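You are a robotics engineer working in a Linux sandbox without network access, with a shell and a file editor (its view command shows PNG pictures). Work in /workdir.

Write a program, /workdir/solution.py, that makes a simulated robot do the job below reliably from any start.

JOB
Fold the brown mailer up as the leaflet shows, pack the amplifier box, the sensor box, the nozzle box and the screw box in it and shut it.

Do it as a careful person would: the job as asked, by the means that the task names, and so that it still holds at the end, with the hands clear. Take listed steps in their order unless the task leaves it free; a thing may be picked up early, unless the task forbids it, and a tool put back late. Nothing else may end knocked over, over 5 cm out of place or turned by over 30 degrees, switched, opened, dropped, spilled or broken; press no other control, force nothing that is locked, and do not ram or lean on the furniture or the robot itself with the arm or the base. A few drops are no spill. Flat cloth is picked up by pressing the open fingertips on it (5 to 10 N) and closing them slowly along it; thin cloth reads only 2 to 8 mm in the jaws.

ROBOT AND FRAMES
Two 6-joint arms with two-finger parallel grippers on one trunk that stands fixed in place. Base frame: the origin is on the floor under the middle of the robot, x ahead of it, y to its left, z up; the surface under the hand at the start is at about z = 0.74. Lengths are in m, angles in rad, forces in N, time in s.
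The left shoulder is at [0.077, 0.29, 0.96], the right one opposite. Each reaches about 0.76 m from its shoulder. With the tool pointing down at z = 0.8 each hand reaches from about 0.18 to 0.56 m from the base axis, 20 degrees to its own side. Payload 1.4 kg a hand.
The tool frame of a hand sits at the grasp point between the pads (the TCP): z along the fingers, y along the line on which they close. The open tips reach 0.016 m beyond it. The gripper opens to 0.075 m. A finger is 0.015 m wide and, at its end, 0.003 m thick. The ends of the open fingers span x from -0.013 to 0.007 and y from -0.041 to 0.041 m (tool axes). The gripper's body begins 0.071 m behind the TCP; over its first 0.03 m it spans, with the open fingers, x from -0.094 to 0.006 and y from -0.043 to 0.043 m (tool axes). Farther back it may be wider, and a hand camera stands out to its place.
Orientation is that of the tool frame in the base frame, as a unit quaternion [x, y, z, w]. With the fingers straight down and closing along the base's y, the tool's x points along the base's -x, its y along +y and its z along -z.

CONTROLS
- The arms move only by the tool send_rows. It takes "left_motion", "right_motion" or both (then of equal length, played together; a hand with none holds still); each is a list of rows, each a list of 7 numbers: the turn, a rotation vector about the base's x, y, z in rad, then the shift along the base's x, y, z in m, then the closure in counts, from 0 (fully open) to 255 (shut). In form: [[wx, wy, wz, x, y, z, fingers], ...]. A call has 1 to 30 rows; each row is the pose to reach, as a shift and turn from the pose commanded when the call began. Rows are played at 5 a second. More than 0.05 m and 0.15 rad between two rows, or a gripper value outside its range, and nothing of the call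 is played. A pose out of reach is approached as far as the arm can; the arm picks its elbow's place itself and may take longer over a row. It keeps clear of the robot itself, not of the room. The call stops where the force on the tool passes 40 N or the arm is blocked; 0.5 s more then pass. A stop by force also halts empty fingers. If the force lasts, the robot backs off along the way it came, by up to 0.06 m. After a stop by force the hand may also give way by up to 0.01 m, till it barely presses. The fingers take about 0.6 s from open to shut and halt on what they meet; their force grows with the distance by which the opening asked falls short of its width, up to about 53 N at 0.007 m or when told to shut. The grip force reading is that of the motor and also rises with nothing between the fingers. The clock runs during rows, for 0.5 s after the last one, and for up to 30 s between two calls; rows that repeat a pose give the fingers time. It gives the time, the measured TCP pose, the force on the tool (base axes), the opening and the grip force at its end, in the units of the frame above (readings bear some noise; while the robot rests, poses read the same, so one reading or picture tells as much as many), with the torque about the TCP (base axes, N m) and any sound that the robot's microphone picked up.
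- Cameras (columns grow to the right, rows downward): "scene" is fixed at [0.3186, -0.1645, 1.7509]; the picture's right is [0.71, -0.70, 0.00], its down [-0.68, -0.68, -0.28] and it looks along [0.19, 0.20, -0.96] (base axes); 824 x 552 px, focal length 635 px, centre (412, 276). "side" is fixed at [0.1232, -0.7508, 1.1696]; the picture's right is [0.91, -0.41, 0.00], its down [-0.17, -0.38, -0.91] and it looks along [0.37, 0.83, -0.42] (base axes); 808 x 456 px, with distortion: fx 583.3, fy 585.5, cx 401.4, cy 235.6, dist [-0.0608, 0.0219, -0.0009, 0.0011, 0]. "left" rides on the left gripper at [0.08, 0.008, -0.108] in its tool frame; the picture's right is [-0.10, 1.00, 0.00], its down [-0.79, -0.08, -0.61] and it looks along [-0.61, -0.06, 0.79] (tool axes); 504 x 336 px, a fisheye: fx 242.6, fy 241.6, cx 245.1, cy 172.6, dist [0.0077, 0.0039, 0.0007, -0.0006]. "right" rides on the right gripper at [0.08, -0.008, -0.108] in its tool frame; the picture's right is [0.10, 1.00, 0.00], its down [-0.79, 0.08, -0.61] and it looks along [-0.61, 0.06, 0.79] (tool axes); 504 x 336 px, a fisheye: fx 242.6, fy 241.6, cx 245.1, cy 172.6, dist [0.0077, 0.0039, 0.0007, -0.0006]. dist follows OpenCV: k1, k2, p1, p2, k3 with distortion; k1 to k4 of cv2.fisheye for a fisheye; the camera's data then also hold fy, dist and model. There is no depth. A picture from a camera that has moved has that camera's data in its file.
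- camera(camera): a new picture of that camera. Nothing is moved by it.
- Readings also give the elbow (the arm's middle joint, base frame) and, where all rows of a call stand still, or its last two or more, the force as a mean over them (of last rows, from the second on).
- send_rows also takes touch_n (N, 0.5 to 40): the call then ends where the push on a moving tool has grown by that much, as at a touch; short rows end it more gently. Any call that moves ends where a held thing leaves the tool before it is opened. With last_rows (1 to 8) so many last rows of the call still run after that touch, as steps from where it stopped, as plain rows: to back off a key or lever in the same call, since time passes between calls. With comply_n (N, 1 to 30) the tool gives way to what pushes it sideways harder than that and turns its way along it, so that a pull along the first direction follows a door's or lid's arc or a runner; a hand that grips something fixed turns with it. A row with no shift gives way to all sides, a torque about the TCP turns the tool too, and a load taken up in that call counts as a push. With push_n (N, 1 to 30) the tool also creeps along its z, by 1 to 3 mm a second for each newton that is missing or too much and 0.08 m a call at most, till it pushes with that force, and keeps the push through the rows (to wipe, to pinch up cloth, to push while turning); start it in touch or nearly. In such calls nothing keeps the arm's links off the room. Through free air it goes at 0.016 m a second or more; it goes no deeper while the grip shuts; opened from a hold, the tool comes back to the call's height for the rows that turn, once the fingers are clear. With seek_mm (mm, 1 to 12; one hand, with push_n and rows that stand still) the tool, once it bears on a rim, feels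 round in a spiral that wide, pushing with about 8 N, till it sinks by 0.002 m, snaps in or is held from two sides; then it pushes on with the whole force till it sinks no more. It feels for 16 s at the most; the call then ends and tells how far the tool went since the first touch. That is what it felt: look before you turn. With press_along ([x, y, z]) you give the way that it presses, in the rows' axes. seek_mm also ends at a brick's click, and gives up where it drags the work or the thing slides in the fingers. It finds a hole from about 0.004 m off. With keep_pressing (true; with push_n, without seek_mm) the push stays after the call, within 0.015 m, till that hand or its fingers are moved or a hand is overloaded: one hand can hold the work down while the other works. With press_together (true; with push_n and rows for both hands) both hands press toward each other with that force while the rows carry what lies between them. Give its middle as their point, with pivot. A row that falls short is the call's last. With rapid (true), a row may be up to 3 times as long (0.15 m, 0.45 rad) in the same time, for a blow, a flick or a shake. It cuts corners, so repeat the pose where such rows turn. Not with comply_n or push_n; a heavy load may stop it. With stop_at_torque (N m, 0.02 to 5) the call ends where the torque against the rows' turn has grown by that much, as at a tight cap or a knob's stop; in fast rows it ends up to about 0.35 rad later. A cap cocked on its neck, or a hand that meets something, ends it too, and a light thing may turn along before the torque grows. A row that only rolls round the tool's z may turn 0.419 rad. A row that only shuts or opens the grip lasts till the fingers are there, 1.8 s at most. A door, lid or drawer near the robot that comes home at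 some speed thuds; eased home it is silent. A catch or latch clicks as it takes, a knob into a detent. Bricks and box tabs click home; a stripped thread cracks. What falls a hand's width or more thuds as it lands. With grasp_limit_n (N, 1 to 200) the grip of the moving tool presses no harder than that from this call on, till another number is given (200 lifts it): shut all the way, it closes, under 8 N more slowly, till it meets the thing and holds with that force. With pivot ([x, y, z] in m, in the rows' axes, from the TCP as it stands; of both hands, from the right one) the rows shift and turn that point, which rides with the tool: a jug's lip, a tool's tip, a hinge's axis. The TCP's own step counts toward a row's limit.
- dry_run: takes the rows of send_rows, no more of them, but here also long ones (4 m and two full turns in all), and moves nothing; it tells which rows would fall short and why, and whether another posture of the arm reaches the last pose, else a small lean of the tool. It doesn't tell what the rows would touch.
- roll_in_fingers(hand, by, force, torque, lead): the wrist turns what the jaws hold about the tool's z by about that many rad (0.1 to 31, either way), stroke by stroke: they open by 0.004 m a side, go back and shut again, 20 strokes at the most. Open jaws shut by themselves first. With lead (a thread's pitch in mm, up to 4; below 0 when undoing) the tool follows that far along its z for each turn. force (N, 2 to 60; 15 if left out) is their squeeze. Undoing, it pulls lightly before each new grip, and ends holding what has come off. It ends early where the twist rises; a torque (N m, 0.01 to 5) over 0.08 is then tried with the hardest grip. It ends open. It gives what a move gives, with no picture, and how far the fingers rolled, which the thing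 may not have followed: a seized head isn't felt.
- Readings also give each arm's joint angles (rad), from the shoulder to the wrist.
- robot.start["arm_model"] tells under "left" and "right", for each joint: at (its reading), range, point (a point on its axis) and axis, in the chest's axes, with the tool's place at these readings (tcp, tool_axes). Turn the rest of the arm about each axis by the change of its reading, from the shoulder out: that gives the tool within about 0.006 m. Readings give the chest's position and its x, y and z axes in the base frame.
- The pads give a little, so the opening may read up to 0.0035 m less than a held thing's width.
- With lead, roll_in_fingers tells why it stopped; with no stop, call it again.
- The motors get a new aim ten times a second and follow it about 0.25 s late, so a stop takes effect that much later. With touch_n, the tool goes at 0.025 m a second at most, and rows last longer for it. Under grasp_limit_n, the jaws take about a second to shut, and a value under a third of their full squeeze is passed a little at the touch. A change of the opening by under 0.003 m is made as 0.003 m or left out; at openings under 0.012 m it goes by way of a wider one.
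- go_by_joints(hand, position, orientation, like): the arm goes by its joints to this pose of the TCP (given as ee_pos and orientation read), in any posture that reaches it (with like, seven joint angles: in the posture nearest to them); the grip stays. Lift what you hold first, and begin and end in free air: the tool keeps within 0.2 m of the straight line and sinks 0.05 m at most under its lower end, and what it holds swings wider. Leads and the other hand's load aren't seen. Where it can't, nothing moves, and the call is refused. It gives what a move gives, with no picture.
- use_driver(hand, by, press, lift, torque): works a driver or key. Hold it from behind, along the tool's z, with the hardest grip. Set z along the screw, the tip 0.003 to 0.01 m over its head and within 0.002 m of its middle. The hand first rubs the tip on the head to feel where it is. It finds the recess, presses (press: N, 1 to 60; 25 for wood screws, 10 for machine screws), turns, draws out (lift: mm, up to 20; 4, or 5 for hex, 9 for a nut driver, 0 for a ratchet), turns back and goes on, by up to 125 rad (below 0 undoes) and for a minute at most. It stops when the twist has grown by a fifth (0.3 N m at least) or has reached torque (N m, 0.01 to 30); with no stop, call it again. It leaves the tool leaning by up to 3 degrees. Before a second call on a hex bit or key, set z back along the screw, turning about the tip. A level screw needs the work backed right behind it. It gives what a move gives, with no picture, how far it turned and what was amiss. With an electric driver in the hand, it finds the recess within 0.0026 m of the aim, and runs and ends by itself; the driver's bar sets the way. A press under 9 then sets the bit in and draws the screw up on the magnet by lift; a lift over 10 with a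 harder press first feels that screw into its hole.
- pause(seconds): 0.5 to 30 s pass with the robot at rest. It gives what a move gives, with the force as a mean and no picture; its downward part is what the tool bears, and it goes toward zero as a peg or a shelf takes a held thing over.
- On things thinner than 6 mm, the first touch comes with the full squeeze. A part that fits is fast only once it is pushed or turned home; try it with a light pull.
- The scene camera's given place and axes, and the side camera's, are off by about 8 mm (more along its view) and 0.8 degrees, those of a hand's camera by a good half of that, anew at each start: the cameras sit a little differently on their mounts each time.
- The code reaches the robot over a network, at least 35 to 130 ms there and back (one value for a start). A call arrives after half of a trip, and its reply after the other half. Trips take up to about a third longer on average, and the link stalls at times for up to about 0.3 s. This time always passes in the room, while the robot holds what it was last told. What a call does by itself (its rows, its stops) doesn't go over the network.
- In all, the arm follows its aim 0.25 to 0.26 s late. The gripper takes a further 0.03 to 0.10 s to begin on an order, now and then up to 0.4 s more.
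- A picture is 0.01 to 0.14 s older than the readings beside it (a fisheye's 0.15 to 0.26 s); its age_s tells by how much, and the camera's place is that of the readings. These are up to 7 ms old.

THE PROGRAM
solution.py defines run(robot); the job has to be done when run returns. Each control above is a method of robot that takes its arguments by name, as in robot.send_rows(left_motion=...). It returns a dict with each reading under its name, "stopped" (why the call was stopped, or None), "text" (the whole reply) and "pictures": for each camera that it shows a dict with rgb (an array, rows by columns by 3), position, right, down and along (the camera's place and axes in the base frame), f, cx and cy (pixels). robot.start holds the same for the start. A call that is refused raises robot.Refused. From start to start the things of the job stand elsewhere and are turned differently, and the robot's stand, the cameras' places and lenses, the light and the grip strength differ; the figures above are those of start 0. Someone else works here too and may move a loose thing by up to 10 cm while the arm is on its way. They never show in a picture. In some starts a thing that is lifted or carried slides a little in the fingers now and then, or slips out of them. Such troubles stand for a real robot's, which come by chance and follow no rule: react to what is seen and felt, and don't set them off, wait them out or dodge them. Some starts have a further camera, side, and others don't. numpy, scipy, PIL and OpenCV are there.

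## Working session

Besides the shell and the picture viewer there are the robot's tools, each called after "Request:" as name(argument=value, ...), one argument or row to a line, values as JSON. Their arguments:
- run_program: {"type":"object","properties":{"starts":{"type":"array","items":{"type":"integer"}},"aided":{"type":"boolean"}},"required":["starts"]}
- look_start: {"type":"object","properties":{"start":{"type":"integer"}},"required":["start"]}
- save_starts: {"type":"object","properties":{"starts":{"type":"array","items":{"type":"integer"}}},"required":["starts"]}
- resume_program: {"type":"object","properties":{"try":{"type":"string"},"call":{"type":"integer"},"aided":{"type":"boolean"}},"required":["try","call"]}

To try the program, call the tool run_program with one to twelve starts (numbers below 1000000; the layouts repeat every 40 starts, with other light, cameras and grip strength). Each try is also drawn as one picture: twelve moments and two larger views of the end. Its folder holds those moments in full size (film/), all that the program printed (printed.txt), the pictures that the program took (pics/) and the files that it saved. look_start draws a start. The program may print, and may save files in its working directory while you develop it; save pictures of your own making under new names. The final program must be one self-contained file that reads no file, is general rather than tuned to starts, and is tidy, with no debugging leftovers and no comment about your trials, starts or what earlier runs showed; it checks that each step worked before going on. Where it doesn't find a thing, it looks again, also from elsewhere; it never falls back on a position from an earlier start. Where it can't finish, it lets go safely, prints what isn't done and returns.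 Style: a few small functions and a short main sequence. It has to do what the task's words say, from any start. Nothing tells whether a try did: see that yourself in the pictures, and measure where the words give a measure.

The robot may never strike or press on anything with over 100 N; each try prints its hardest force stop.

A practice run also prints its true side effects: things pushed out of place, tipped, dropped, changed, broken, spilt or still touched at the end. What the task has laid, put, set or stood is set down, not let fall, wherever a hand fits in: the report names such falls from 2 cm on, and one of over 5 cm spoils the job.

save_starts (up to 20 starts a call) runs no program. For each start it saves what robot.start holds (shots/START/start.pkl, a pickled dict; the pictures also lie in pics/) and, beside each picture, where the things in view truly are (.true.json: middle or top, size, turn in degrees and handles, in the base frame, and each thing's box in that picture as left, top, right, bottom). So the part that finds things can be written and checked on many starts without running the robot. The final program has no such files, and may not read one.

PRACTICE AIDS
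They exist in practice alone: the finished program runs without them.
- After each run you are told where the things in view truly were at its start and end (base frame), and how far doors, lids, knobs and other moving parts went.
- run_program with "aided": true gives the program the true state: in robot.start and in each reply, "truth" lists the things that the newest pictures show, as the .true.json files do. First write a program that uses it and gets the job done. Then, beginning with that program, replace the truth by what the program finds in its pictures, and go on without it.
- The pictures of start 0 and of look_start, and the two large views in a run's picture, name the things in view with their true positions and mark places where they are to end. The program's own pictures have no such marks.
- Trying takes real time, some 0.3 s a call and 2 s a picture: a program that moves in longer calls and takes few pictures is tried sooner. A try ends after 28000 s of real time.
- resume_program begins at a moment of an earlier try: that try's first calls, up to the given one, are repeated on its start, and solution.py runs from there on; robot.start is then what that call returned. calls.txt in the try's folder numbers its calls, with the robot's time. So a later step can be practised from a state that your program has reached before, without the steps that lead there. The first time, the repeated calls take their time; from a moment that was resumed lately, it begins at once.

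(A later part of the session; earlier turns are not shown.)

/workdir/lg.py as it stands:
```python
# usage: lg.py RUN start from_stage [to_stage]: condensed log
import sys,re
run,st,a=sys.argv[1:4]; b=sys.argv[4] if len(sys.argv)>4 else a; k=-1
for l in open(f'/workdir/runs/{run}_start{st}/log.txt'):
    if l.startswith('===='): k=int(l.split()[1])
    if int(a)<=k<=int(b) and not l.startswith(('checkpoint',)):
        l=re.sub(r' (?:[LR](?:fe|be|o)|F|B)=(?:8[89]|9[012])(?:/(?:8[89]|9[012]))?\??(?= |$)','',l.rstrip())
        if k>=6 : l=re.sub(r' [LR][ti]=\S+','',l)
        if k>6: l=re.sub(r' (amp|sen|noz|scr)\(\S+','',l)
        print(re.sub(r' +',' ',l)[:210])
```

```bash
cd /workdir && cat src/j_close.py; cat exp.py; cat seat.py; python3 seat.py 101
```

```text
# ---------------------------------------------------------------- wings, flap and lid

def sideways(mailer, side, inward, forward, yaw=90):
    """The attitude of a hand that comes from one side, with its closing line across the front wall."""
    return mailer.place[:3, :3] @ turn([0, -np.radians(forward), 0]) @ attitude(-yaw * side, inward, -90 * side)


def near_finger(shape, panel, spot, R, side, opening, force):
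    """A waypoint on which the finger nearer to the robot pushes a panel on, and into the jaws once it is past upright."""
    push = force * shape.bent({panel: min(shape.angles[panel], 95)}).normal(panel)
    return pose(R, shape.point(panel, *spot) + R[:, 1] * side * opening * MM / 2), opening * MM, push


def front_grip(mailer, arm):
    return pose(sideways(mailer, arm.side, 57, 0), apply(mailer.place, MM * np.array([-54, 48 * arm.side, 47])))


def hold_front(hands, mailer, arm):
    T = front_grip(mailer, arm)
    hands.travel({arm: [(above(back_off(T, 130), 60), 0.03), above(back_off(T, 20), 40)]})
    hands.move({arm: [T, SHUT, T, T, 12 * DOWN]}, speed=0.08)
    check_pinch(arm)


def leave_front(hands, mailer, arm):
    T = front_grip(mailer, arm)
    hands.move({arm: [SLACK, 0.025, above(back_off(T, 40), 15), above(back_off(T, 150), 40)]})


# The lid's angle and the wing's or flap's, the opening, the hand's lean inward and forward, its yaw, and the push.
WING = [(-18, 25, 70, 58, -5, 90, 0), (-18, 55, 60, 58, -5, 90, 1), (-18, 80, 45, 58, -8, 90, 3.5), (-20, 105, 47, 58, -10, 90, 5),
        (-20, 125, 39, 58, -12, 90, 6), (-18, 150, 24, 58, -14, 90, 5), (-16, 178, 3, 58, -14, 90, 2)]
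WING_BACK = [(-14, 150, 30, 58, -14, 90, 0), (-16, 110, 60, 58, -10, 90, 0), (-18, 70, 60, 58, -5, 90, 0)]
WRENCH = [(-26, 28, 2), (-32, 55, 4), (-38, 80, 5), (-42, 104, 5)]
# The lid's and the flap's angle, the least opening and the hand's lean forward.
PULL = [(-22, 25, 60, 15), (-20, 52, 72, 12), (-14, 72, 72, 6), (-8, 90, 72, -2), (0, 105, 54, -9), (11, 121, 0, -10), (22, 136, 0, -6)]
SWING = [(30, 135, 0, 1), (40, 135, 0, 9), (50, 135, 0, 17), (60, 135, 0, 25), (70, 135, 0, 33)]


def lid_path(mailer, side, panel, spot, rows):
    return [near_finger(mailer.bent({"lid": lid, panel: angle}), panel, spot, sideways(mailer, side, *attitude_), side, opening, force)
            for lid, angle, opening, *attitude_, force in rows]


def wing_grip(mailer, side, lid, angle):
    shape, wing = mailer.bent({"lid": lid, ("wing", side): angle}), ("wing", side)
    R = shape.frame(wing)[:3, :3] @ turn([0, np.pi / 2, 0]) @ attitude(-90 * side, 55, -90 * side)
    return pose(R, shape.point(wing, 156, 97 * side, 1.5))


def bend_wing(hands, mailer, arm):
    """Pinch a wing and wrench it round, so that it stays about half folded."""
    grip = lambda lid, angle: wing_grip(mailer, arm.side, lid, angle)
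    first, last = grip(mailer.angles["lid"], 0), grip(-18, 60)
    hands.travel({arm: [(above(back_off(first, 130), 20), OPEN), back_off(first, 60)]})
    hands.move({arm: [first, 0.03, SHUT, first, *[grip(-18, angle) for angle in (20, 45, 70, 92, 112)]]})
    dbg(hands, 'wrenched', ('side', arm.name))
    hands.move({arm: [grip(-18, 85), last, 0.045, back_off(last, 75)]})


def flatten_wing(hands, mailer, arm):
    """Pinch a half folded wing flat on the lid, from where it springs back to a right angle."""
    side = arm.side
    path, back = (lid_path(mailer, side, ("wing", side), (166, 114 * side), rows) for rows in (WING, WING_BACK))
    first, last = path[0][0], back[-1][0]
    hands.travel({arm: [(back_off(first, 50), 0.07)]})
    hands.move({arm: path}, speed=0.08)
    dbg(hands, 'flat')
    hands.move({arm: back + [back_off(last, 60), above(back_off(last, 130), 40)]})


def squared(mailer):
    """The mailer with upright walls and the lid's slope as it was seen."""
    seen = mailer.angles
    return Mailer(mailer.place, {"front": 90, "back": 90, "lid": seen["back"] + seen["lid"] - 90, "flap": seen["flap"]})


def fold_wing(hands, mailer, arm):
    mailer, holder = squared(mailer), hands.other(arm)
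    hold_front(hands, mailer, holder)
    bend_wing(hands, mailer, arm)
    flatten_wing(hands, mailer, arm)
    leave_front(hands, mailer, holder)


def bend_flap(hands, mailer, arm):
    """Pinch the tuck flap and wrench it round, so that it stays about half folded."""
    def grip(lid, flap, force=0):
        shape, R = mailer.bent({"lid": lid, "flap": flap}), sideways(mailer, arm.side, np.interp(flap, [28, 104], [40, 30]), np.clip(lid + flap, 7, 62))
        return pose(R, shape.point("flap", 232, 33 * arm.side, 1.5)), -force * shape.normal("lid")

    first, last = grip(mailer.angles["lid"], mailer.angles["flap"])[0], grip(-32, 60)[0]
    hands.travel({arm: [(above(back_off(first, 90), 10), OPEN), back_off(first, 60)]})
    hands.move({arm: [first, 0.03, SHUT, *[grip(*row) for row in WRENCH]]})
    dbg(hands, 'wrenched')
    check_pinch(arm)
    hands.move({arm: [(last, SLACK), 0.05, back_off(last, 70)]})


def v_grip(mailer, side, lid, flap, least, forward):
    """The pose and opening with which the fingertips hold lid and flap in a V, and the lid's frame."""
    shape, R = mailer.bent({"lid": lid, "flap": flap}), sideways(mailer, side, np.interp(lid, [0, 22], [42, 30]), forward)
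    tip, across = shape.point("flap", 254, 30 * side), side * R[:, 1]
    opening = max(least * MM, (shape.point("lid", 217, 0) - tip) @ shape.normal("lid") / (across @ shape.normal("lid")))
    return pose(R, tip + across * opening / 2 - 0.004 * R[:, 0]), opening, shape.frame("lid")


def form_v(hands, mailer, arm):
    """Push the flap down and pinch it against the lid, in a V so narrow that it cannot slip out."""
    behind, touching, *steps = (v_grip(mailer, arm.side, *row) for row in PULL)
    follow(hands, {arm: [(above(behind[0], 45), behind[1]), behind[0], touching[:2]]})
    keep_up(hands, arm, steps[:2], (-2, 0, 0), (-11, 0, -3), (0, 0, 10))
    dbg(hands, 'pulled')
    keep_up(hands, arm, steps[2:], arm.push @ steps[1][2][:3, :3], (-11, 0, -3), (0, 0, 10))
    dbg(hands, 'V')
    hands.move({arm: [along(steps[-1][2], -3, 0, 3)]})


def push_down_path(mailer, side):
    """The path on which the finger on the flap lets go and the other one pushes the lid shut."""
    path = []
    for lid, opening, forward, force in ((71, 43, 22, 4), (73, 56, 2, 5), (82, 62, -12, 6), (90, 62, -14, 8), (90, 62, -14, 12)):
        shape, R = mailer.bent({"lid": lid}), sideways(mailer, side, 25, forward)
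        finger = shape.point("lid", 178, 30 * side)
        path.append((pose(R, finger - R[:, 1] * side * opening * MM / 2), opening * MM, force * shape.normal("lid")))
    return path


def shut_lid(hands, mailer, arm):
    """Swing the lid down with its flap held in, till that is behind the front wall."""
    mailer, holder = squared(mailer), hands.other(arm)
    hold_front(hands, mailer, holder)
    bend_flap(hands, mailer, arm)
    form_v(hands, mailer, arm)
    leave_front(hands, mailer, holder)
    keep_up(hands, arm, [v_grip(mailer, arm.side, *row) for row in SWING], (-3, 0, 2), (-4, 0, 0), (-2, 0, 12))
    dbg(hands, 'in')
    check(arm.grip > 1, "lid and flap are not between the fingers")
    hands.move({arm: push_down_path(mailer, arm.side)}, speed=0.05)
    dbg(hands, 'shut')
    hands.pause(10)
    hands.move({arm: [SLACK, above(arm.goal, 10)]}, speed=0.03)


def press_lid(hands, mailer, arm):
    T = at(mailer.place, -30, 0, 61, -90 * arm.side, 20, -90 * arm.side)
    follow(hands, {arm: press_path(T, 12 * DOWN)}, 0.05)
    dbg(hands, 'pressed')
    hands.pause(10)
    hands.move({arm: [SLACK, above(T, 10)]}, speed=0.03)
import traceback,time
UNTIL=99
def run(robot):
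    t0=time.time(); k=-1; steps=list(STEPS.values())
    try:
        if 'CKPT' in globals():
            H,X=load(robot); eye,m,first=X['eye'],X['m'],min(8,X['stage'])
        else:
            H=Hands(Spy(robot)); view,blank=calibrate(H); eye=Eye(H,view,blank); m=Mailer(blank); first=0
            print('table',eye.table[0]/MM)
        for k in range(first,min(UNTIL,len(steps))):
            save(H,str(k),eye=eye,m=m,stage=k); print('====',k,steps[k].__name__,'t %.0f real %.0f'%(H.robot.time,time.time()-t0))
            m=steps[k](H,eye,m)
        save(H,str(k+1),eye=eye,m=m,stage=k+1); say('END',re.sub(r' [LR]\w+=\S+','',LOG[-2])[:200])
    except Exception as e:
        print(traceback.format_exc()); say('FAILED',k,repr(e)[:200])
    finally:
        flush(); say('real %.0f'%(time.time()-t0),'troubles',[l[18:].split(' at ')[0]+':'+l.split('>')[-1][:60] for l in LOG if l.startswith('TROUBLE')])
import re,sys,glob
for f in sorted(glob.glob(f'runs/{sys.argv[1]}_start*/log.txt'),key=lambda f:int(re.search(r'start(\d+)',f)[1])):
    L=open(f).read().split('\n'); out=''; side=None
    a=[i for i,l in enumerate(L) if l.startswith('==== 5')]; b=[i for i,l in enumerate(L) if l.startswith('==== 6')] or [len(L)]
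    if not a: continue
    for i in range(a[0],b[0]):
        l=L[i]; m=re.match(r'\[\d+\] (tucked|pinched|pressed)',l)
        if 'click' in l and 'TXT' in l: out+=' *'*l.count('click')
        if 'STOP' in l: out+=' STOP'+('L' if 'left hand' in l else 'R')
        if l.startswith('TROUBLE'): out+=' !'
        if not m: continue
        A={k:v for k,v in re.findall(r'(\w+)=(-?\d+\??)',l)}
        if m[1]=='tucked':
            t=[x for x in L[i+1:i+3] if 'tip' in x and float(re.search(r'w ([\d.]+)',x)[1])<50]
            side='L' if t and 'left' in t[0] else 'R'
        g=lambda k:A.get(k,'-')
        s=f"{g(side+'t')}/{g(side+'i')}"
        if m[1]=='tucked': out+=f"\n   {side} T {s} F{g('F')} B{g('B')}"
        elif m[1]=='pinched': out+=f" | P {s} F{g('F')} B{g('B')}"
        else:
            t=[x for x in L[i+1:i+3] if ('left' if side=='L' else 'right')+' tip' in x]
            out+=f" | {s} F{g('F')} B{g('B')}"+(" z%s f%.0f w%s g%.0f"%(re.search(r'tip \[.*?([-\d.]+) *\]',t[0])[1],float(re.search(r'F \[.*?([-\d.]+) *\]',t[0])[1]),re.search(r'w ([\d.]+)',t[0])[1],float(re.search(r'g ([\d.]+)',t[0])[1])) if t else '')
    print(re.search(r'start(\d+)',f)[1],out)
1 
   R T 82/83 F82 B91 | P 69/111 F83 B91 | 69/107 F83 B91 z15.7 f19 w12.0 g13 * * | 87/93 F84 B91 z9.8 f24 w11.6 g0
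   L T 93/69 F84 B91? | P 72/108 F84? B91 STOPL | 70/109 F84? B91 * * | 91/90 F89 B91 z13.6 f16 w11.6 g1
2 
   R T 77/87 F81 B90 | P 68/112 F82 B90 | 69/110 F82 B90 z15.3 f19 w11.2 g7 | 70/109 F83 B90 z11.3 f26 w11.6 g1 | 69/109 F82 B88 z6.9 f30 w10.5 g4 | 70/109 F82 B86 z5.9 f38 w13.6 g1 STOPR | 70/109 F82 B86 !
   R T 20/98 F85 B86 | P 58/121 F88 B85 STOPR * * | 81/98 F88 B87
   L T 95/66 F85 B88? | P 73/108 F85? B88 * * | 94/87 F85? B89 z13.7 f18 w10.5 g6
3 
   R T 82/80 F91 B82 STOPR | P 70/111 F91 B83 STOPR | 68/107 F91 B83 | 70/104 F91 B83 z13.7 f18 w13.3 g14 | 69/110 F91 B83 z10.1 f27 w10.4 g4 | 69/109 F91 B83 z3.7 f33 w13.0 g2 | 69/109 F91 B83 z2.9 f35 w10.8 g3 !
   R T 30/88 F89 B86 | P 65/115 F89 B88 * * | 82/99 F89 B88 z12.5 f14 w10.4 g6
   L T 98/63 F86 B88? | P 74/106 F86? B88 * * | 93/87 F86? B89 z11.6 f17 w10.1 g6
4 
   R T 79/89 F82 B91 | P 69/111 F83 B91 * * | 86/95 F84 B91 z13.9 f17 w10.0 g4
   L T 94/68 F88? B85 | P 71/109 F88 B85? * * | 91/89 F89 B85? z14.2 f20 w11.6 g7
5 
   R T 84/79 F82 B90 | P 68/112 F84 B90 | 69/108 F84 B90 z14.9 f20 w10.9 g10 * * | 90/90 F84 B89 z8.4 f25 w11.6 g1
   L T 94/68 F88? B85 | P 72/108 F88 B85? STOPL * * | 92/88 F89 B85?
8 
   R T 89/75 F83 B91 STOPL !
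   R T 53/62 F91 B82 | P 68/112 F91 B82 STOPR | 70/107 F91 B82 | 69/106 F91 B83 z15.8 f13 w12.8 g12 | 69/110 F91 B83 z13.3 f22 w10.1 g6 | 69/109 F91 B83 z7.1 f28 w12.8 g1 * * | 88/92 F91 B83 z4.2 f35 w10.5 g1
   L T 94/68 F91? B85 | P 70/110 F91 B85? STOPL | 69/109 F91? B88 | 69/110 F91 B88? z14.4 f18 w11.8 g2 * * | 90/90 F91 B88? z9.1 f24 w10.5 g1
10 
   R T 89/74 F91 B84 | P 68/112 F91 B84 STOPR | 70/106 F91 B84 | 70/108 F91 B84 z14.8 f18 w11.9 g2 | 70/110 F91 B84 z11.3 f26 w8.6 g42 * * | 92/88 F91 B88 z2. f29 w12.6 g0
   L T 96/66 F91? B85 | P 72/108 F90 B85? * * | 94/87 F90 B85? z13.2 f19 w10.4 g6
11  STOPL !
   R T 49/75 F83 B89 | P 70/111 F84 B89 | 69/109 F84 B89 z13.7 f18 w10.4 g6 * * | 90/90 F88 B88 z7. f23 w11.7 g0
   L T 97/63 F88? B86 | P 75/106 F88? B88 * * | 94/87 F88? B89 z13. f18 w10.9 g8
13 
   R T 97/63 F86 B89 STOPL !
   R T 84/82 F84 B88 STOPL !
   R T 41/78 F86 B88 | P 71/110 F87 B87 | 69/110 F87 B87 z14.5 f21 w11.2 g7 | 70/108 F87 B87 z9.7 f28 w12.1 g2 | 69/110 F86 B86 z7.1 f32 w11.0 g9 | 70/108 F86 B86 z5.7 f37 w12.8 g1 STOPR | 70/110 F86 B86 !
   R T 32/84 F87 B86 STOPR | P 58/122 F90 B85 * * | 89/91 F89 B87 z13.1 f16 w11.0 g5
   L T 95/66 F85 B89? | P 70/111 F85? B89 | 69/110 F85? B89 z14.1 f20 w10.6 g5 * * | 91/89 F85? B89 z7.9 f25 w11.7 g1
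14 
   R T 80/88 F82 B91 | P 69/111 F83 B91 * * | 88/92 F86 B91 z13.7 f18 w10.2 g2
   L T 96/64 F85 B91? | P 70/111 F85? B90 | 69/110 F85? B90 z14.7 f19 w10.5 g7 * * | 91/89 F85? B90 z9.3 f23 w11.6 g0
16 
   R T 76/18 F79 B92
   R T 73/21 F76 B92 !
   R T 63/94 F78 B82 | P 66/114 F80 B82 | 67/113 F82 B82 z15.7 f19 w10.5 g5 | 74/97 F82 B82 z9.2 f27 w15.7 g31 | 69/110 F82 B82 z8.1 f36 w10.9 g4 STOPR | 68/108 F82 B82 STOPR | 66/107 F82 B82 !
   R T 34/82 F82 B87
   R T 30/86 F82 B86 STOPR | P 57/122 F83 B91 | 69/109 F83 B91 z15.8 f18 w11.5 g6 | 69/110 F83 B91 z13.2 f24 w11.5 g1 | 72/100 F83 B91 z7.6 f31 w14.3 g31 | 69/109 F83 B91 z7.7 f36 w13.6 g0 | 69/109 F83 B91 z8. f34 w10.9 g4 !
   R T 33/85 F91 B81 | P 60/119 F91 B81 STOPR | 61/108 F91 B81 | 69/109 F91 B82 z15.4 f12 w11.5 g1 | 71/102 F91 B82 z12.5 f23 w14.0 g27 * * | 83/96 F91 B83 z4.7 f29 w12.6 g0
   L T 95/66 F85 B89? | P 70/110 F85? B89 STOPL | 69/109 F85? B89 * * | 90/90 F85? B89 z9.6 f15 w11.5 g0
```

```bash
cd /workdir; python3 lg.py 101 16 5 6 | grep -v keep | cut -c1-220 | head -60
```

```text
==== 5 roll_sides t 666 real 1606
[260] lifted: Lbe=87 Ro=6 Ri=5 Rt=15 lid=-24 flap=-1? | ([0.392, -0.002, 0.741], -3.0, 0)
 left tip [-2.1 25.7 0. ] goal [ 4.5 26.8 4. ] F [-0.5 4.5 18.6] w 39.9 g 0.1 rot 1.0
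[264] tucked: F=79 Lbe=87 Rfe=94 Ri=18 Rt=76 lid=-24? flap=-1? | ([0.392, -0.002, 0.741], -3.0, 0)
 left tip [-8.6 26. 0.3] goal [ 4.5 26.8 4. ] F [-1.4 2.5 20.7] w 59.5 g 0.1 rot 2.5
 right tip [ 1.7 -89.9 56.5] goal [ 8.3 -86.9 40. ] F [-9.6 -6.9 23.6] w 42.0 g 0.0 rot 1.9
[266] tucked: F=76 Lbe=87 Rfe=98 Ri=21 Rt=73 lid=-24? flap=-1? | ([0.392, -0.002, 0.741], -3.0, 0)
 left tip [-10. 25.3 0.6] goal [ 4.5 26.8 4. ] F [ 1. 1.8 18.7] w 64.8 g 0.0 rot 2.6
 right tip [ 1.6 -88.7 56.9] goal [ 8.3 -86.9 40. ] F [-11. -8.7 23.5] w 42.7 g 0.0 rot 1.6
TROUBLE <function roll_side at 0x7fac8b0918a0> Failed('the inner wall does not go in')
[267] trouble: F=76 Lbe=87 Rfe=98 Ri=21 Rt=73 lid=-24? flap=-1? | ([0.392, -0.002, 0.741], -3.0, 0)
 left tip [-10. 25.3 0.6] goal [ 4.5 26.8 4. ] F [ 1. 1.8 18.7] w 64.8 g 0.0 rot 2.6
 right tip [ 1.6 -88.7 56.9] goal [ 8.3 -86.9 40. ] F [-11. -8.7 23.5] w 42.7 g 0.0 rot 1.6
[273] SEE q0.93 [394.6 -0.1] -3.4 err [0.6 1.9] -1.4 F=80/77? lid=-24/-24? Lbe=90/87? Ro=47/49? Rt=44/42? Ri=20/9?
[280] tucked: F=78 Lbe=87 B=82 Ri=94 Rt=63 lid=-24? flap=-1? | ([0.393, -0.003, 0.741], -2.0, 0)
 left tip [ 3.9 26. 0.6] goal [ 2.1 26.9 4. ] F [ 2. 2.6 16.9] w 59.8 g 0.1 rot 0.7
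 right tip [-10.9 -95.6 30.8] goal [ -0.7 -86.8 40. ] F [-5.6 -2.5 5.2] w 42.7 g 2.4 rot 2.7
[283] pinched: F=80 Lbe=87 B=82 Ri=114 Rt=66 lid=-24? flap=-1? | ([0.395, -0.004, 0.741], -2.0, 0)
 left tip [-2.9 26.7 -0. ] goal [ 0. 27.9 4. ] F [ 2.2 3.1 17.7] w 40.3 g 4.2 rot 0.6
[285] pressed 23: F=82 Lbe=87 B=82 Ri=113 Rt=67 lid=-24? flap=-1? | ([0.395, -0.004, 0.741], -2.0, 0)
 left tip [-2.9 26.6 -0. ] goal [ 0. 27.9 4. ] F [ 1.6 3.2 18. ] w 40.3 g 2.3 rot 0.6
 right tip [ 36.7 -89.6 15.7] goal [ 39.3 -87.1 15. ] F [-2.4 -2.1 18.9] w 10.5 g 5.2 rot 1.2
[287] pressed 31: F=82 Lbe=87 B=82 Ri=97 Rt=74 lid=-24? flap=-1? | ([0.395, -0.004, 0.741], -2.0, 0)
 left tip [-2.7 26.6 -0.2] goal [ 0. 27.9 4. ] F [ 1.8 2.9 17.5] w 40.3 g 1.6 rot 0.5
 right tip [ 32.8 -89.2 9.2] goal [ 39.3 -87.1 15. ] F [-3.3 0.1 27.3] w 15.7 g 30.6 rot 0.9
[289] pressed 31: F=82 Lbe=87 B=82 Ri=110 Rt=69 lid=-24? flap=-1? | ([0.395, -0.004, 0.741], -2.0, 0)
 left tip [-2.6 26.6 -0.2] goal [ 0. 27.9 4. ] F [ 2. 2.9 17.8] w 40.3 g 1.1 rot 0.4
 right tip [ 31.9 -92.4 8.1] goal [ 39.3 -87.1 15. ] F [-4.7 0.3 36.1] w 10.9 g 3.7 rot 1.8
 STOP 290 send_rows stopped in row 5 (right hand): the force on the tool passed its limit at 42
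[291] pressed 27: Lo=1 F=82 Lbe=87 B=82 Ri=108 Rt=68 lid=-24? flap=-1? | ([0.397, -0.003, 0.741], -3.0, 0)
 left tip [ 0.2 21.8 6.7] goal [-2.4 26.8 4. ] F [ 1.9 3.1 18. ] w 39.9 g 0.1 rot 1.8
 STOP 292 send_rows stopped in row 13 (right hand): the force on the tool passed its limit at 4
[293] pressed 23: Lo=1? F=82 Lbe=87 B=82 Ri=107 Rt=66 lid=-24? flap=-1? | ([0.4, 0.002, 0.741], -4.0, 0)
 left tip [-2.9 13.5 6.9] goal [-5.5 21.5 4. ] F [-0.1 3.8 20. ] w 39.9 g 0.0 rot 2.5
TROUBLE <function roll_side at 0x7fac8b0918a0> Failed('the tabs have not clicked in')
[296] trouble: F=82? Lbe=87? B=82? Rfe=86 Ro=52 Ri=65 Rt=43 Rbe=86? lid=-24? flap=-1? | ([0.397, 0.005, 0.741], -3.0, 0)
[304] SEE q0.94 [399.9 5.6] -4.0 err [2.9 0.6] -1.0 F=90/82? B=84/82? lid=-26/-24? Rfe=90/86? Lbe=90/87? Rbe=90/86? Ro=52/52? Rt=46/43? Ri=20/65?
[311] tucked: F=82 Lbe=87 B=87 Ro=85 Ri=82 Rt=34 Rbe=121 lid=-24? flap=-1? | ([0.397, 0.004, 0.741], -3.0, 0)
 left tip [ 2.8 25.4 0.3] goal [ 3.3 25.7 4. ] F [ 1.5 1. 18.5] w 58.4 g 0.1 rot 0.7
 right tip [-10.7 -81.5 48.3] goal [ 1.3 -88. 40. ] F [-9.9 -2.4 14.4] w 42.7 g 1.7 rot 3.8
[313] tucked: F=82 Lbe=87 B=86 Ro=85 Ri=86 Rt=30 Rbe=116 lid=-24? flap=-1? | ([0.397, 0.004, 0.741], -4.0, 0)
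 left tip [ 0.4 25.4 -0.1] goal [ 2.8 25.8 4. ] F [-0. 2.9 17.4] w 64.0 g 0.0 rot 0.8
 right tip [ -9.1 -80.8 47.7] goal [ 2.9 -88. 40. ] F [-7.5 -2. 13.5] w 41.3 g 1.9 rot 4.2
 STOP 315 send_rows stopped in row 5 (right hand): the held thing left the tool; the commanded
[317] pinched: F=83 Lbe=87 Ri=122 Rt=57 lid=-24? flap=-1? | ([0.412, 0.005, 0.741], -3.0, 0)
 left tip [-13.1 20.3 -0.7] goal [-11.7 24. 4. ] F [ 1. 3.4 20. ] w 39.5 g 0.1 rot 0.5
[319] pressed 23: F=83 Lbe=87 Ri=109 Rt=69 lid=-24? flap=-1? | ([0.412, 0.005, 0.741], -3.0, 0)
 left tip [-13.2 20.4 -0.9] goal [-11.7 24. 4. ] F [-0.2 4.4 20.6] w 39.5 g 0.0 rot 0.6
 right tip [ 32. -88.7 15.8] goal [ 28.4 -90.7 15. ] F [-1.6 -2.6 17.8] w 11.5 g 6.0 rot 1.3
[321] pressed 31: F=83 Lbe=87 Ri=110 Rt=69 lid=-24? flap=-1? | ([0.412, 0.005, 0.741], -3.0, 0)
 left tip [-13.1 20.3 -0.9] goal [-11.7 24. 4. ] F [ 0.1 4.2 20.3] w 39.5 g 0.1 rot 0.6
 right tip [ 28.8 -90.2 13.2] goal [ 28.4 -90.7 15. ] F [ 0.6 0.2 24.2] w 11.5 g 0.6 rot 1.1
[323] pressed 36: F=83 Lbe=87 Ri=100 Rt=72 lid=-24? flap=-1? | ([0.412, 0.005, 0.741], -3.0, 0)
 left tip [-13.1 20.3 -0.9] goal [-11.7 24. 4. ] F [ 0.1 3.9 20.1] w 39.5 g 0.1 rot 0.6
 right tip [ 26.4 -89.6 7.6] goal [ 28.4 -90.7 15. ] F [-0.2 -0.1 31.1] w 14.3 g 31.4 rot 0.7
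[325] pressed 35: F=83 Lbe=87 Ri=109 Rt=69 lid=-24? flap=-1? | ([0.412, 0.005, 0.741], -3.0, 0)
 left tip [-13. 20.3 -1. ] goal [-11.7 24. 4. ] F [-0.2 4.2 20.1] w 39.5 g 0.2 rot 0.6
 right tip [ 25.9 -90.9 7.7] goal [ 28.4 -90.7 15. ] F [-0.6 0.5 36.5] w 13.6 g 0.2 rot 0.8
[327] pressed 37: F=83 Lbe=87 Ri=109 Rt=69 lid=-24? flap=-1? | ([0.412, 0.005, 0.741], -3.0, 0)
 left tip [-13. 20.3 -1. ] goal [-11.7 24. 4. ] F [ 0.3 3.9 20. ] w 39.5 g 0.1 rot 0.6
```

```bash
cd /workdir && cat src/dev.py | cut -c1-220; sed -n 1,137p src/c_vision.py | head -70
```

```text
# ---- dev only
import pickle, base64, zlib
np.set_printoptions(precision=1, suppress=True, linewidth=200)
class Spy:
    def __init__(s, robot, n=0):
        s.r, s.n, s.start, s.Refused, s.T, s.log, s.last = robot, n, robot.start, robot.Refused, {}, [], robot.start
        s.time = 0; s.note(robot.start); s.cams=set(robot.start.get('pictures') or ['side'])|{'scene','left','right'}
    def note(s, r):
        for t in r.get('truth', []): s.T[t['name'].replace('brown mailer ', '')] = dict(t, n=s.n)
    def __getattr__(s, k):
        def f(**a):
            s.n += 1
            r = getattr(s.r, k)(**a); s.note(r)
            if 'left_force' in r: s.last = r
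            s.time = r.get('time_s', s.time)
            if r.get('stopped'): print('  STOP', s.n, k, r['stopped'][:75])
            odd = [l for l in r['text'].split('\n') if k != 'camera' and not l.startswith(('left_', 'right_', 'chest', 'time_s', 'left joints', 'right joints', 'stops so far', 'stopped in'))]
            if odd: print('  TXT', s.n, odd)
            return r
        return f
SHORT = {'front wall':'F','back wall':'B','lid':'lid','tuck flap':'flap'}
for _s in ('left','right'):
    for _a,_b in (('front ear','fe'),('back ear','be'),('outer wall','o'),('wall top','t'),('inner wall','i'),('lid wing','w')): SHORT[_s+' '+_a]=_s[0].upper()+_b
def true_mailer(spy):
    b = spy.T['brown mailer']; return flat(*b['centre'][:2], np.radians(b['yaw'] + 90))
def report(H, label='', M=None, arms=()):
    spy = H.robot; b = spy.T.get('brown mailer')
    s = ' '.join(f"{SHORT[k]}={t['now']:.0f}" + ('' if t['n'] == spy.n else '?') for k, t in spy.T.items() if k in SHORT and abs(t['now']) > .6)
    print(f'[{spy.n}] {label}:', s, '|', b and (b['centre'], b['yaw'] + 90, b['tilt']))
    for a in arms:
        print('     ', a.name, 'tip', apply(inverse(M), a.true_pose()[:3, 3]) / MM, 'goal', apply(inverse(M), a.goal[:3, 3]) / MM, 'F', a.force @ M[:3, :3], 'w %.1f' % (a.width / MM), 'g %.1f' % spy.last[a.name+'_finger_
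def snap(H, *names):
    k = H.robot.n
    for n in names:
        p = H.picture(n); cv2.imwrite(f's{k:03d}_{n}.jpg', p['rgb'][..., ::-1], [cv2.IMWRITE_JPEG_QUALITY, 95])
LOG=[]; LOOKS_LOG=[]; say=print
def print(*a):
    LOG.append(' '.join(map(str,a)))
def flush():
    open('log.txt','w').write('\n'.join(LOG)+'\n'); pickle.dump(LOOKS_LOG,open('looks.pkl','wb'))
def save(H, name, **extra):
    if 'eye' in extra: extra['eye']={k:v for k,v in extra['eye'].__dict__.items() if k!='hands'}
    if 'm' in extra: extra['m']=(extra['m'].place,extra['m'].angles)
    d = dict(n=H.robot.n, arms=[a.__dict__ for a in H.both], extra=extra, T=H.robot.T)
    pickle.dump(d, open(f'ck_{name}.pkl', 'wb')); print('checkpoint', name, H.robot.n)
def load(robot):
    d = min((pickle.loads(zlib.decompress(base64.b64decode(c))) for c in CKPT), key=lambda d: sum(
        np.linalg.norm((a['reading']@inverse(TO_TIP))[:3,3]-robot.start[a['name']+'_ee_pos']) for a in d['arms']))
    H = Hands.__new__(Hands); H.robot = Spy(robot, d['n']); H.clicks = 0; H.robot.T = d['T']
    H.both = tuple(Arm.__new__(Arm) for _ in range(2)); H.left, H.right = H.both
    for a, x in zip(H.both, d['arms']): a.push = SLACK; a.lapsed = False; a.lost = True; a.bearing = FINGERTIPS; a.__dict__.update(x); a.limits[ELBOW,0]=LEAST_BEND; a.base=a.base if a.base.ndim==2 else pose(p=a.base)
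    X=d['extra']
    if 'eye' in X: e=Eye.__new__(Eye); e.__dict__.update(X['eye']); e.hands=H; X['eye']=e; X['m']=Mailer(*X['m'])
    return H, X
def trace(H, M, cuts, cams=(), minlen=4):
    """Split the next long moves at these waypoint numbers and report."""
    def move(paths, **k):
        n = max(map(len, paths.values()))
        if n < minlen: return Hands.move(H, paths, **k)
        cs = [0] + [c for c in cuts if c < n] + [n]
        for a, b in zip(cs, cs[1:]):
            r = Hands.move(H, {arm: p[a:b] or [arm.goal] for arm, p in paths.items()}, **k)
            if cams: snap(H, *cams)
            report(H, 'wp%d' % b, M, list(paths))
            if r: return r
    H.move = move
def untrace(H): H.__dict__.pop('move', None)
KEYS = {'F':'front','B':'back','lid':'lid','flap':'flap'}
for _s,_g in (('L',1),('R',-1)):
    for _a,_b in (('fe','front ear'),('be','back ear'),('o','outer'),('t','top'),('i','inner'),('w','wing')): KEYS[_s+_a]=(_b,_g)
def truth(H, *cams):
    snap(H, *(cams or ('scene','side'))); spy=H.robot
    return Mailer(true_mailer(spy), {KEYS[SHORT[k]]: t['now'] for k, t in spy.T.items() if k in SHORT})
def dbg(H,label,cams=('side',)):
    if 'brown mailer' not in H.robot.T: return print(label,[(a.name,(a.true_pose()[:3,3]-a.goal[:3,3])/MM,round(a.width/MM,1),round(H.robot.last[a.name+'_finger_force'])) for a in H.both if a.push.any()])
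    snap(H,*[c if c in H.robot.cams else 'scene' for c in cams]); report(H,label,true_mailer(H.robot),[a for a in H.both if np.linalg.norm(a.push)>0])
def res(H,a,label):
    print('   ',H.robot.n,a.name,label,'miss',(a.true_pose()[:3,3]-a.goal[:3,3])/MM,'dq',np.round(np.degrees(a.goal_joints-a.offset-a.joints),2).tolist(),'lead',np.round(np.degrees(a.lead),1).tolist(),'w %.1f g %.1f'%(a.
NAMES={v:k for k,v in KEYS.items()}
def dbg_look(eye,view,card,place,shapes,share,m,arm):
    H=eye.hands; spy=H.robot
    LOOKS_LOG.append(dict(n=spy.n,place=place,shapes=shapes,joints=[a.joints for a in H.both],got=(m.place,m.angles),T=dict(spy.T),t=spy.time,cam=view.T,arm=arm and arm.name))
    if arm or share<0.9:
        im=view.rgb[...,::-1].copy(); c,_=cv2.findContours(cover(view,m.solids()),cv2.RETR_LIST,cv2.CHAIN_APPROX_NONE); cv2.drawContours(im,c,-1,(0,255,0),1)
        cv2.imwrite(f'l{spy.n:03d}.jpg',np.hstack([im,np.dstack([np.uint8(127+127*card)]*3)]))
    out=f'[{spy.n}] SEE{"-"+arm.name if arm else ""} q{share:.2f} {m.place[:2,3]/MM} {np.degrees(yaw_of(m.place)):.1f}'
    if 'brown mailer' in spy.T:
        t=true_mailer(spy); out+=f' err {(m.place[:2,3]-t[:2,3])/MM} {np.degrees(wrap(yaw_of(m.place)-yaw_of(t))):.1f}'
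    ta={KEYS[SHORT[k]]: t for k, t in spy.T.items() if k in SHORT}
    for k,a in m.angles.items():
        t=ta.get(k)
        if k!='floor' and (abs(a)>8 or (t and abs(t['now'])>8)): out+=f" {NAMES[k]}={a:.0f}"+(f"/{t['now']:.0f}"+'?'*(t['n']<spy.n-4*bool(arm)) if t else '')
    print(out+box_report(H))

def dbg_shots(H,seen,shots,blank,fit):
    spy=H.robot; t=true_mailer(spy) if 'brown mailer' in spy.T else None
    pickle.dump(dict(seen={a.name:v for a,v in seen.items()},arms=[a.__dict__ for a in H.both],blank=blank,fit=fit,true=t),open('cal.pkl','wb'))
    for a in H.both:
        e=np.array([(fit@c@inverse(a.lens))[:3,3]-a.forward(q+a.offset)[:3,3] for q,c in seen[a]])/MM
        print('cal',a.name,len(seen[a]),'/',len(shots[a]),'rms',np.sqrt((e**2).mean(0)),'max %.1f'%np.abs(e).max(),np.degrees(a.offset))
def box_report(H):
    spy=H.robot; out=''
    if 'brown mailer' not in spy.T: return out
    M=true_mailer(spy)
    for k,t in spy.T.items():
        if k.endswith(' box'):
            p=apply(inverse(M),t['centre'])/MM
            if abs(p[0])<70 and abs(p[1])<100: out+=f" {k[:3]}({p[0]:.0f},{p[1]:.0f},{p[2]:.0f},{np.degrees(wrap(np.radians(t['yaw'])-yaw_of(M),np.pi)):.0f},t{t['tilt']})"
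    return out
# ---------------------------------------------------------------- cameras

class View:
    """A picture with its camera's lens and pose."""

    def __init__(self, data, T=None):
        self.data, self.rgb = data, data["rgb"]
        self.given = pose(square(np.c_[data["right"], data["down"], data["along"]]), data["position"])
        self.T = self.given if T is None else T
        colour = self.rgb.astype(np.float32) + 8
        self.grey = cv2.GaussianBlur(colour.mean(2), (0, 0), 0.6)
        self.brown = cv2.GaussianBlur((colour[..., 0] - colour[..., 2]) / colour.sum(2), (0, 0), 0.7)

    def project(self, points, T=None):
        x, y, z = np.moveaxis(apply(inverse(self.T if T is None else T), points), -1, 0)
        d = self.data
        if d.get("model") == "fisheye":
            r = np.hypot(x, y) + 1e-12
            angle = np.arctan2(r, z)
            scale = angle * np.polyval(np.r_[d["dist"][::-1], 1], angle ** 2) / r
            a, b = x * scale, y * scale
        else:
            a, b = x / np.maximum(z, 0.01), y / np.maximum(z, 0.01)
            if "dist" in d:
                k1, k2, p1, p2, k3 = d["dist"]
                r2 = np.minimum(a * a + b * b, 2)
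                scale = np.polyval([k3, k2, k1, 1], r2)
                a, b = (a * scale + 2 * p1 * a * b + p2 * (r2 + 2 * a * a),
                        b * scale + p1 * (r2 + 2 * b * b) + 2 * p2 * a * b)
        return np.stack([d["cx"] + d["f"] * a, d["cy"] + d.get("fy", d["f"]) * b], -1)

    def inside(self, pixels, border=3):
        height, width = self.grey.shape
        return ((pixels > border) & (pixels < [width - border, height - border])).all(-1)

    def sample(self, image, pixels):
        return map_coordinates(image, [pixels[..., 1] - 0.5, pixels[..., 0] - 0.5], order=1, mode="nearest")

    def plan(self, image, xs, ys, z=TABLE):
        """The picture as seen from straight above, on a level plane: rows are x, columns y."""
        x, y = np.meshgrid(xs, ys, indexing="ij")
        pixels = (self.project(np.stack([x, y, np.full_like(x, z)], -1)) - 0.5).astype(np.float32)
        return cv2.remap(image, pixels[..., 0], pixels[..., 1], cv2.INTER_LINEAR)


def nudge(T, x):
    return pose(turn(x[:3]) @ T[:3, :3], T[:3, 3] + x[3:])


# ---------------------------------------------------------------- the flat blank

HALF_OUTLINE = MM * np.array([
    (-101.5, 0), (-104, 6.5), (-111.7, 9.5), (-111.7, 90), (-110, 90), (-108, 116), (-94, 140.5),
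    (-61, 140.5), (-57, 136), (-57, 91.5), (-55.3, 91.5), (-55.3, 152.5), (-51.5, 153),
    (-48.8, 214.5), (-37, 214.5), (-37, 217.5), (-21, 217.5), (-21, 214.5), (21, 214.5),
    (21, 217.5), (37, 217.5), (37, 214.5), (48.8, 214.5), (51.5, 153), (55.3, 152.5),
    (55.3, 91.5), (57, 91.5), (57, 136), (61, 140.5), (94, 140.5), (108, 116), (110, 90),
    (112, 90), (112, 83), (114.5, 83), (117, 94), (122, 104), (131, 114), (143, 123), (159, 132),
    (194, 132), (209.5, 84.5), (217, 83), (217, 78.5), (250, 78.5), (263.5, 73), (270, 58), (270, 0)])
OUTLINE = np.r_[HALF_OUTLINE, HALF_OUTLINE[-2:0:-1] * [1, -1]]


def within(polygon, point):
    """How far a point lies inside a polygon; below zero outside."""
    return cv2.pointPolygonTest(np.float32(polygon / MM), tuple(map(float, point / MM)), True) * MM


def rim_points(polygon, step=0.004):
    """Points along a polygon's longer sides, with their outward normals."""
    found = []
```

```bash
cd /workdir && ls runs/101_start15 | head -40; grep -n "box " runs/101_start15/log.txt | tail -22 | cut -c1-160; ls runs/101_start15/pics | tail -12; sed -n 1,163p src/i_pack.py
```

```text
cal.pkl
calls.txt
ck_0.pkl
film
film.png
log.txt
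looks.pkl
pics
printed.txt
solution.py
6:   box amplifier 0.88 [393.4 352.5]
7:   box sensor 0.84 [477.4 256.5]
8:   box screw 0.83 [ 479.4 -280.5]
9:   box nozzle 0.41 [ 461.4 -140.5]
10:   box nozzle 0.48 [ 427.4 -160.5]
11:   box nozzle 0.53 [546.4 201.5]
092_right.json
092_right.png
096_right.json
096_right.png
101_scene.json
101_scene.png
102_scene.json
102_scene.png
106_left.json
106_left.png
111_right.json
111_right.png


# ---------------------------------------------------------------- the small boxes

# For each box: how it is turned in the hand, the hand's lean, and its way in as u, v and height in mm.
# On its way the sensor box pushes the amplifier box aside.
SLOTS = {"amplifier": (0, 28, [(0, 34, 18), (2, 34, 0)]),
         "sensor": (90, 36, [(10, -23, 18), (10, -23, 3), (12, -12, 3), (12, -1, 3), (27, -2, 2), (27, -2, 0)]),
         "nozzle": (0, 28, [(2, -51, 18), (2, -47, 0)]),
         "screw": (90, 19, [(-14, 0, 24), (-19, 0, 0)])}
GRIP_HEIGHT = 3


def by_joints(arm, T, start=None):
    """Waypoints for a long way through free air, on which no joint winds up against its stop."""
    first, last = arm.solve(arm.goal if start is None else start)[0], arm.solve(T, arm.home)[0]
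    ends = [arm.forward(q) for q in (first, last)]
    shares = np.linspace(0, 1, 2 + int(np.abs(last - first).max() / 0.3))[1:-1]
    return [pose(arm.forward(first + t * (last - first))[:3, :3], between(*ends, t)[:3, 3]) for t in shares] + [T]


def reaches(arm, T, margin):
    near = np.linalg.norm(apply(T, [-0.044, 0, -0.18]) - arm.points[1]) < 0.57 - 0.15 * margin
    return near and all(reach_margin(arm, above(T, height)) > margin for height in (0, 80))


def hold(turned_by, lean):
    """A hand's pose in a box's frame."""
    return at(turned(np.eye(4), turned_by), 0, 0, GRIP_HEIGHT, 0, lean, 0)


def span(name, turned_by):
    return MM * SIZES[name][turned_by % 180 == 0]


def packing_holds(name):
    turned_by, lean, _ = SLOTS[name]
    return [(turned_by + flip, lean) for flip in (0, 180)]


def any_holds(name):
    turns = [SLOTS[name][0] + by for by in (0, 180, 90, 270) if span(name, SLOTS[name][0] + by) < 0.06]
    return [(turned_by, lean) for lean in (28, 10, 45, 56) for turned_by in turns]


def grips(hands, box, holds, skews=(0,), margins=(0.15,)):
    """The arms that reach a box with one of these holds, the nearer one first. A box that is
    taken askew turns straight between the fingers."""
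    arms = sorted(hands.both, key=lambda arm: -arm.side * box[1, 3])
    for skew, margin, arm, held in product(skews, margins, arms, holds):
        if reaches(arm, turned(box, skew) @ hold(*held), margin):
            yield arm, held, turned(box, skew) @ hold(*held)


def holds(arm, width):
    return arm.opening == SHUT and abs(arm.width - width) < 0.005


def take_box(hands, eye, arm, name, box, grip, width):
    """Pick a box up, if it is still there when the hand arrives."""
    hands.travel({arm: [(arm.goal, min(OPEN, width + 0.03))] + by_joints(arm, above(grip, 80)) + [above(grip, 45)]})
    score, seen = find_box(eye.view(arm), name, box[:2, 3] - 0.02, box[:2, 3] + 0.02)
    print('   hand sees', name, '%.2f' % score, (seen[:2, 3] - box[:2, 3]) / MM)
    check(score > 0.45 and gap(seen, box)[0] < 0.014, "the box has been moved")
    grip = shifted(grip, 0.35 * (seen - box)[:3, 3])
    hands.move({arm: [above(grip, 30), above(grip, 20), above(grip, 10), above(grip, 4), grip]})
    hands.move({arm: [SHUT, grip, grip, grip]}, grasp_limit_n=22)
    check(holds(arm, width), "the fingers have missed the box")
    hands.move({arm: [above(grip, 80)]}, carrying=True)


def put_box(hands, arm, width, way, via):
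    """Carry a box to the beginning of a way down, follow that and let go."""
    for T in (*via, above(way[0], 62)):
        hands.travel({arm: by_joints(arm, T)}, carrying=True)
        check(holds(arm, width), "the box has slipped out")
    hands.move({arm: [above(way[0], 25)]}, speed=0.1, carrying=True)
    hands.move({arm: [*way, 1.5 * DOWN]}, speed=0.045, carrying=True)
    arm.opening = arm.width - 0.002
    hands.move({arm: [width + 0.005, (way[-1], SLACK), above(way[-1], 14), above(way[-1], 85)]}, grasp_limit_n=200)


def straight_down(T):
    return [above(T, 18), T]


def move_box(hands, eye, arm, name, box, grip, width, way, via=()):
    """Take a box and put it down elsewhere. If the way is barred, it goes back to where it was."""
    try:
        take_box(hands, eye, arm, name, box, grip, width)
        put_box(hands, arm, width, way, via)
    finally:
        if holds(arm, width):
            put_box(hands, arm, width, straight_down(grip), [at_least(arm.goal, 0.09), *via])
    for T in via:
        hands.travel({arm: [T]})


def outline(place, corners):
    return apply(place, np.c_[corners, np.zeros(len(corners))])[:, :2]


def rectangle(place, first, last, half):
    return outline(place, MM * np.array([(first, half), (last, half), (last, -half), (first, -half)]))


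def busy_zones(blank, sideways, upright):
    """The parts of the table over which the mailer or the hands pass while it is folded."""
    zones = [outline(pose(between(blank, sideways, t)[:3, :3], between(blank, sideways, min(1, t + ahead))[:3, 3]), OUTLINE)
             for t in np.linspace(0, 1, 10) for ahead in (0, 0.3)]
    zones += [rectangle(between(sideways, upright, t), -90, 90, 220) for t in np.linspace(0, 1, 5)]
    zones += [rectangle(sideways, -200, 340, 55), rectangle(shifted(sideways, [0.055, 0, 0]), -255, 0, 75)]
    return zones + [rectangle(upright, -70, 70, 320), rectangle(upright, 0, 300, 150)]


def room(zones, point):
    return -max(within(zone, point) for zone in zones)


def radius(name):
    return MM * np.hypot(*SIZES[name]) / 2


def parking_places(eye, zones, name, boxes):
    """Spots on the table that are clear of the zones and of the other boxes, the best first."""
    low, high = eye.table
    middle = flat(high[0], (low[1] + high[1]) / 2, 0)
    zones = zones + [rectangle(middle, -20, 300, 200)]
    spots = []
    for spot in product(np.arange(low[0] + 0.06, high[0] + 0.1, 0.02), np.arange(low[1] + 0.055, high[1] - 0.05, 0.02)):
        free = min([room(zones, np.array(spot))] + [np.linalg.norm(box[:2, 3] - spot) - radius(other) - 0.01
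                                                   for other, box in boxes.items() if other != name]) - radius(name)
        if free > -0.02:
            spots.append((0.05 * np.linalg.norm(boxes[name][:2, 3] - spot) - min(free, 0.02), spot))
    return [spot for _, spot in sorted(spots)]


def set_aside(hands, eye, name, box, spots):
    """Move a box to the first of these spots that the hand reaches and from where it can be packed."""
    options = list(islice(grips(hands, box, any_holds(name), (0, 15, -15, 30, -30), (0.12, 0.05)), 4))
    for spot, (arm, held, grip), yaw in product(spots, options, (0, 40, -40)):
        goal = flat(*spot, np.radians(yaw - held[0]))
        if (arm.side * spot[1] > -0.15 and reaches(arm, goal @ hold(*held), 0.12)
                and any(grips(hands, goal, packing_holds(name), margins=(0.2,)))):
            print('park', name, arm.name, np.array(spot) / MM)
            return attempt(hands, move_box, eye, arm, name, box, grip, span(name, held[0]), straight_down(goal @ hold(*held)))
    raise Failed(f"there is no place for the {name} box")


def in_the_way(hands, zones, boxes):
    return [name for name, box in boxes.items() if room(zones, box[:2, 3]) < radius(name)
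            or not any(grips(hands, box, packing_holds(name)))]


def stow(hands, eye, mailer, name, box):
    """Put a box in its place in the mailer, or first to where the hand can take it as it has to."""
    for arm, held, grip in grips(hands, box, packing_holds(name), (0, 15, -15), (0.15, 0.06)):
        way = [at(mailer.place, u, v, CARD / MM + GRIP_HEIGHT + height, 0, held[1], 0) for u, v, height in SLOTS[name][2]]
        via = pose(way[0][:3, :3], apply(mailer.place, [-0.015, 0.23 * arm.side, 0.1]))
        return attempt(hands, move_box, eye, arm, name, box, grip, span(name, held[0]), way, [via])
    boxes = eye.boxes(list(SLOTS)[list(SLOTS).index(name):]) | {name: box}
    set_aside(hands, eye, name, box, parking_places(eye, [rectangle(mailer.place, -100, 300, 170)], name, boxes))
    return False
```

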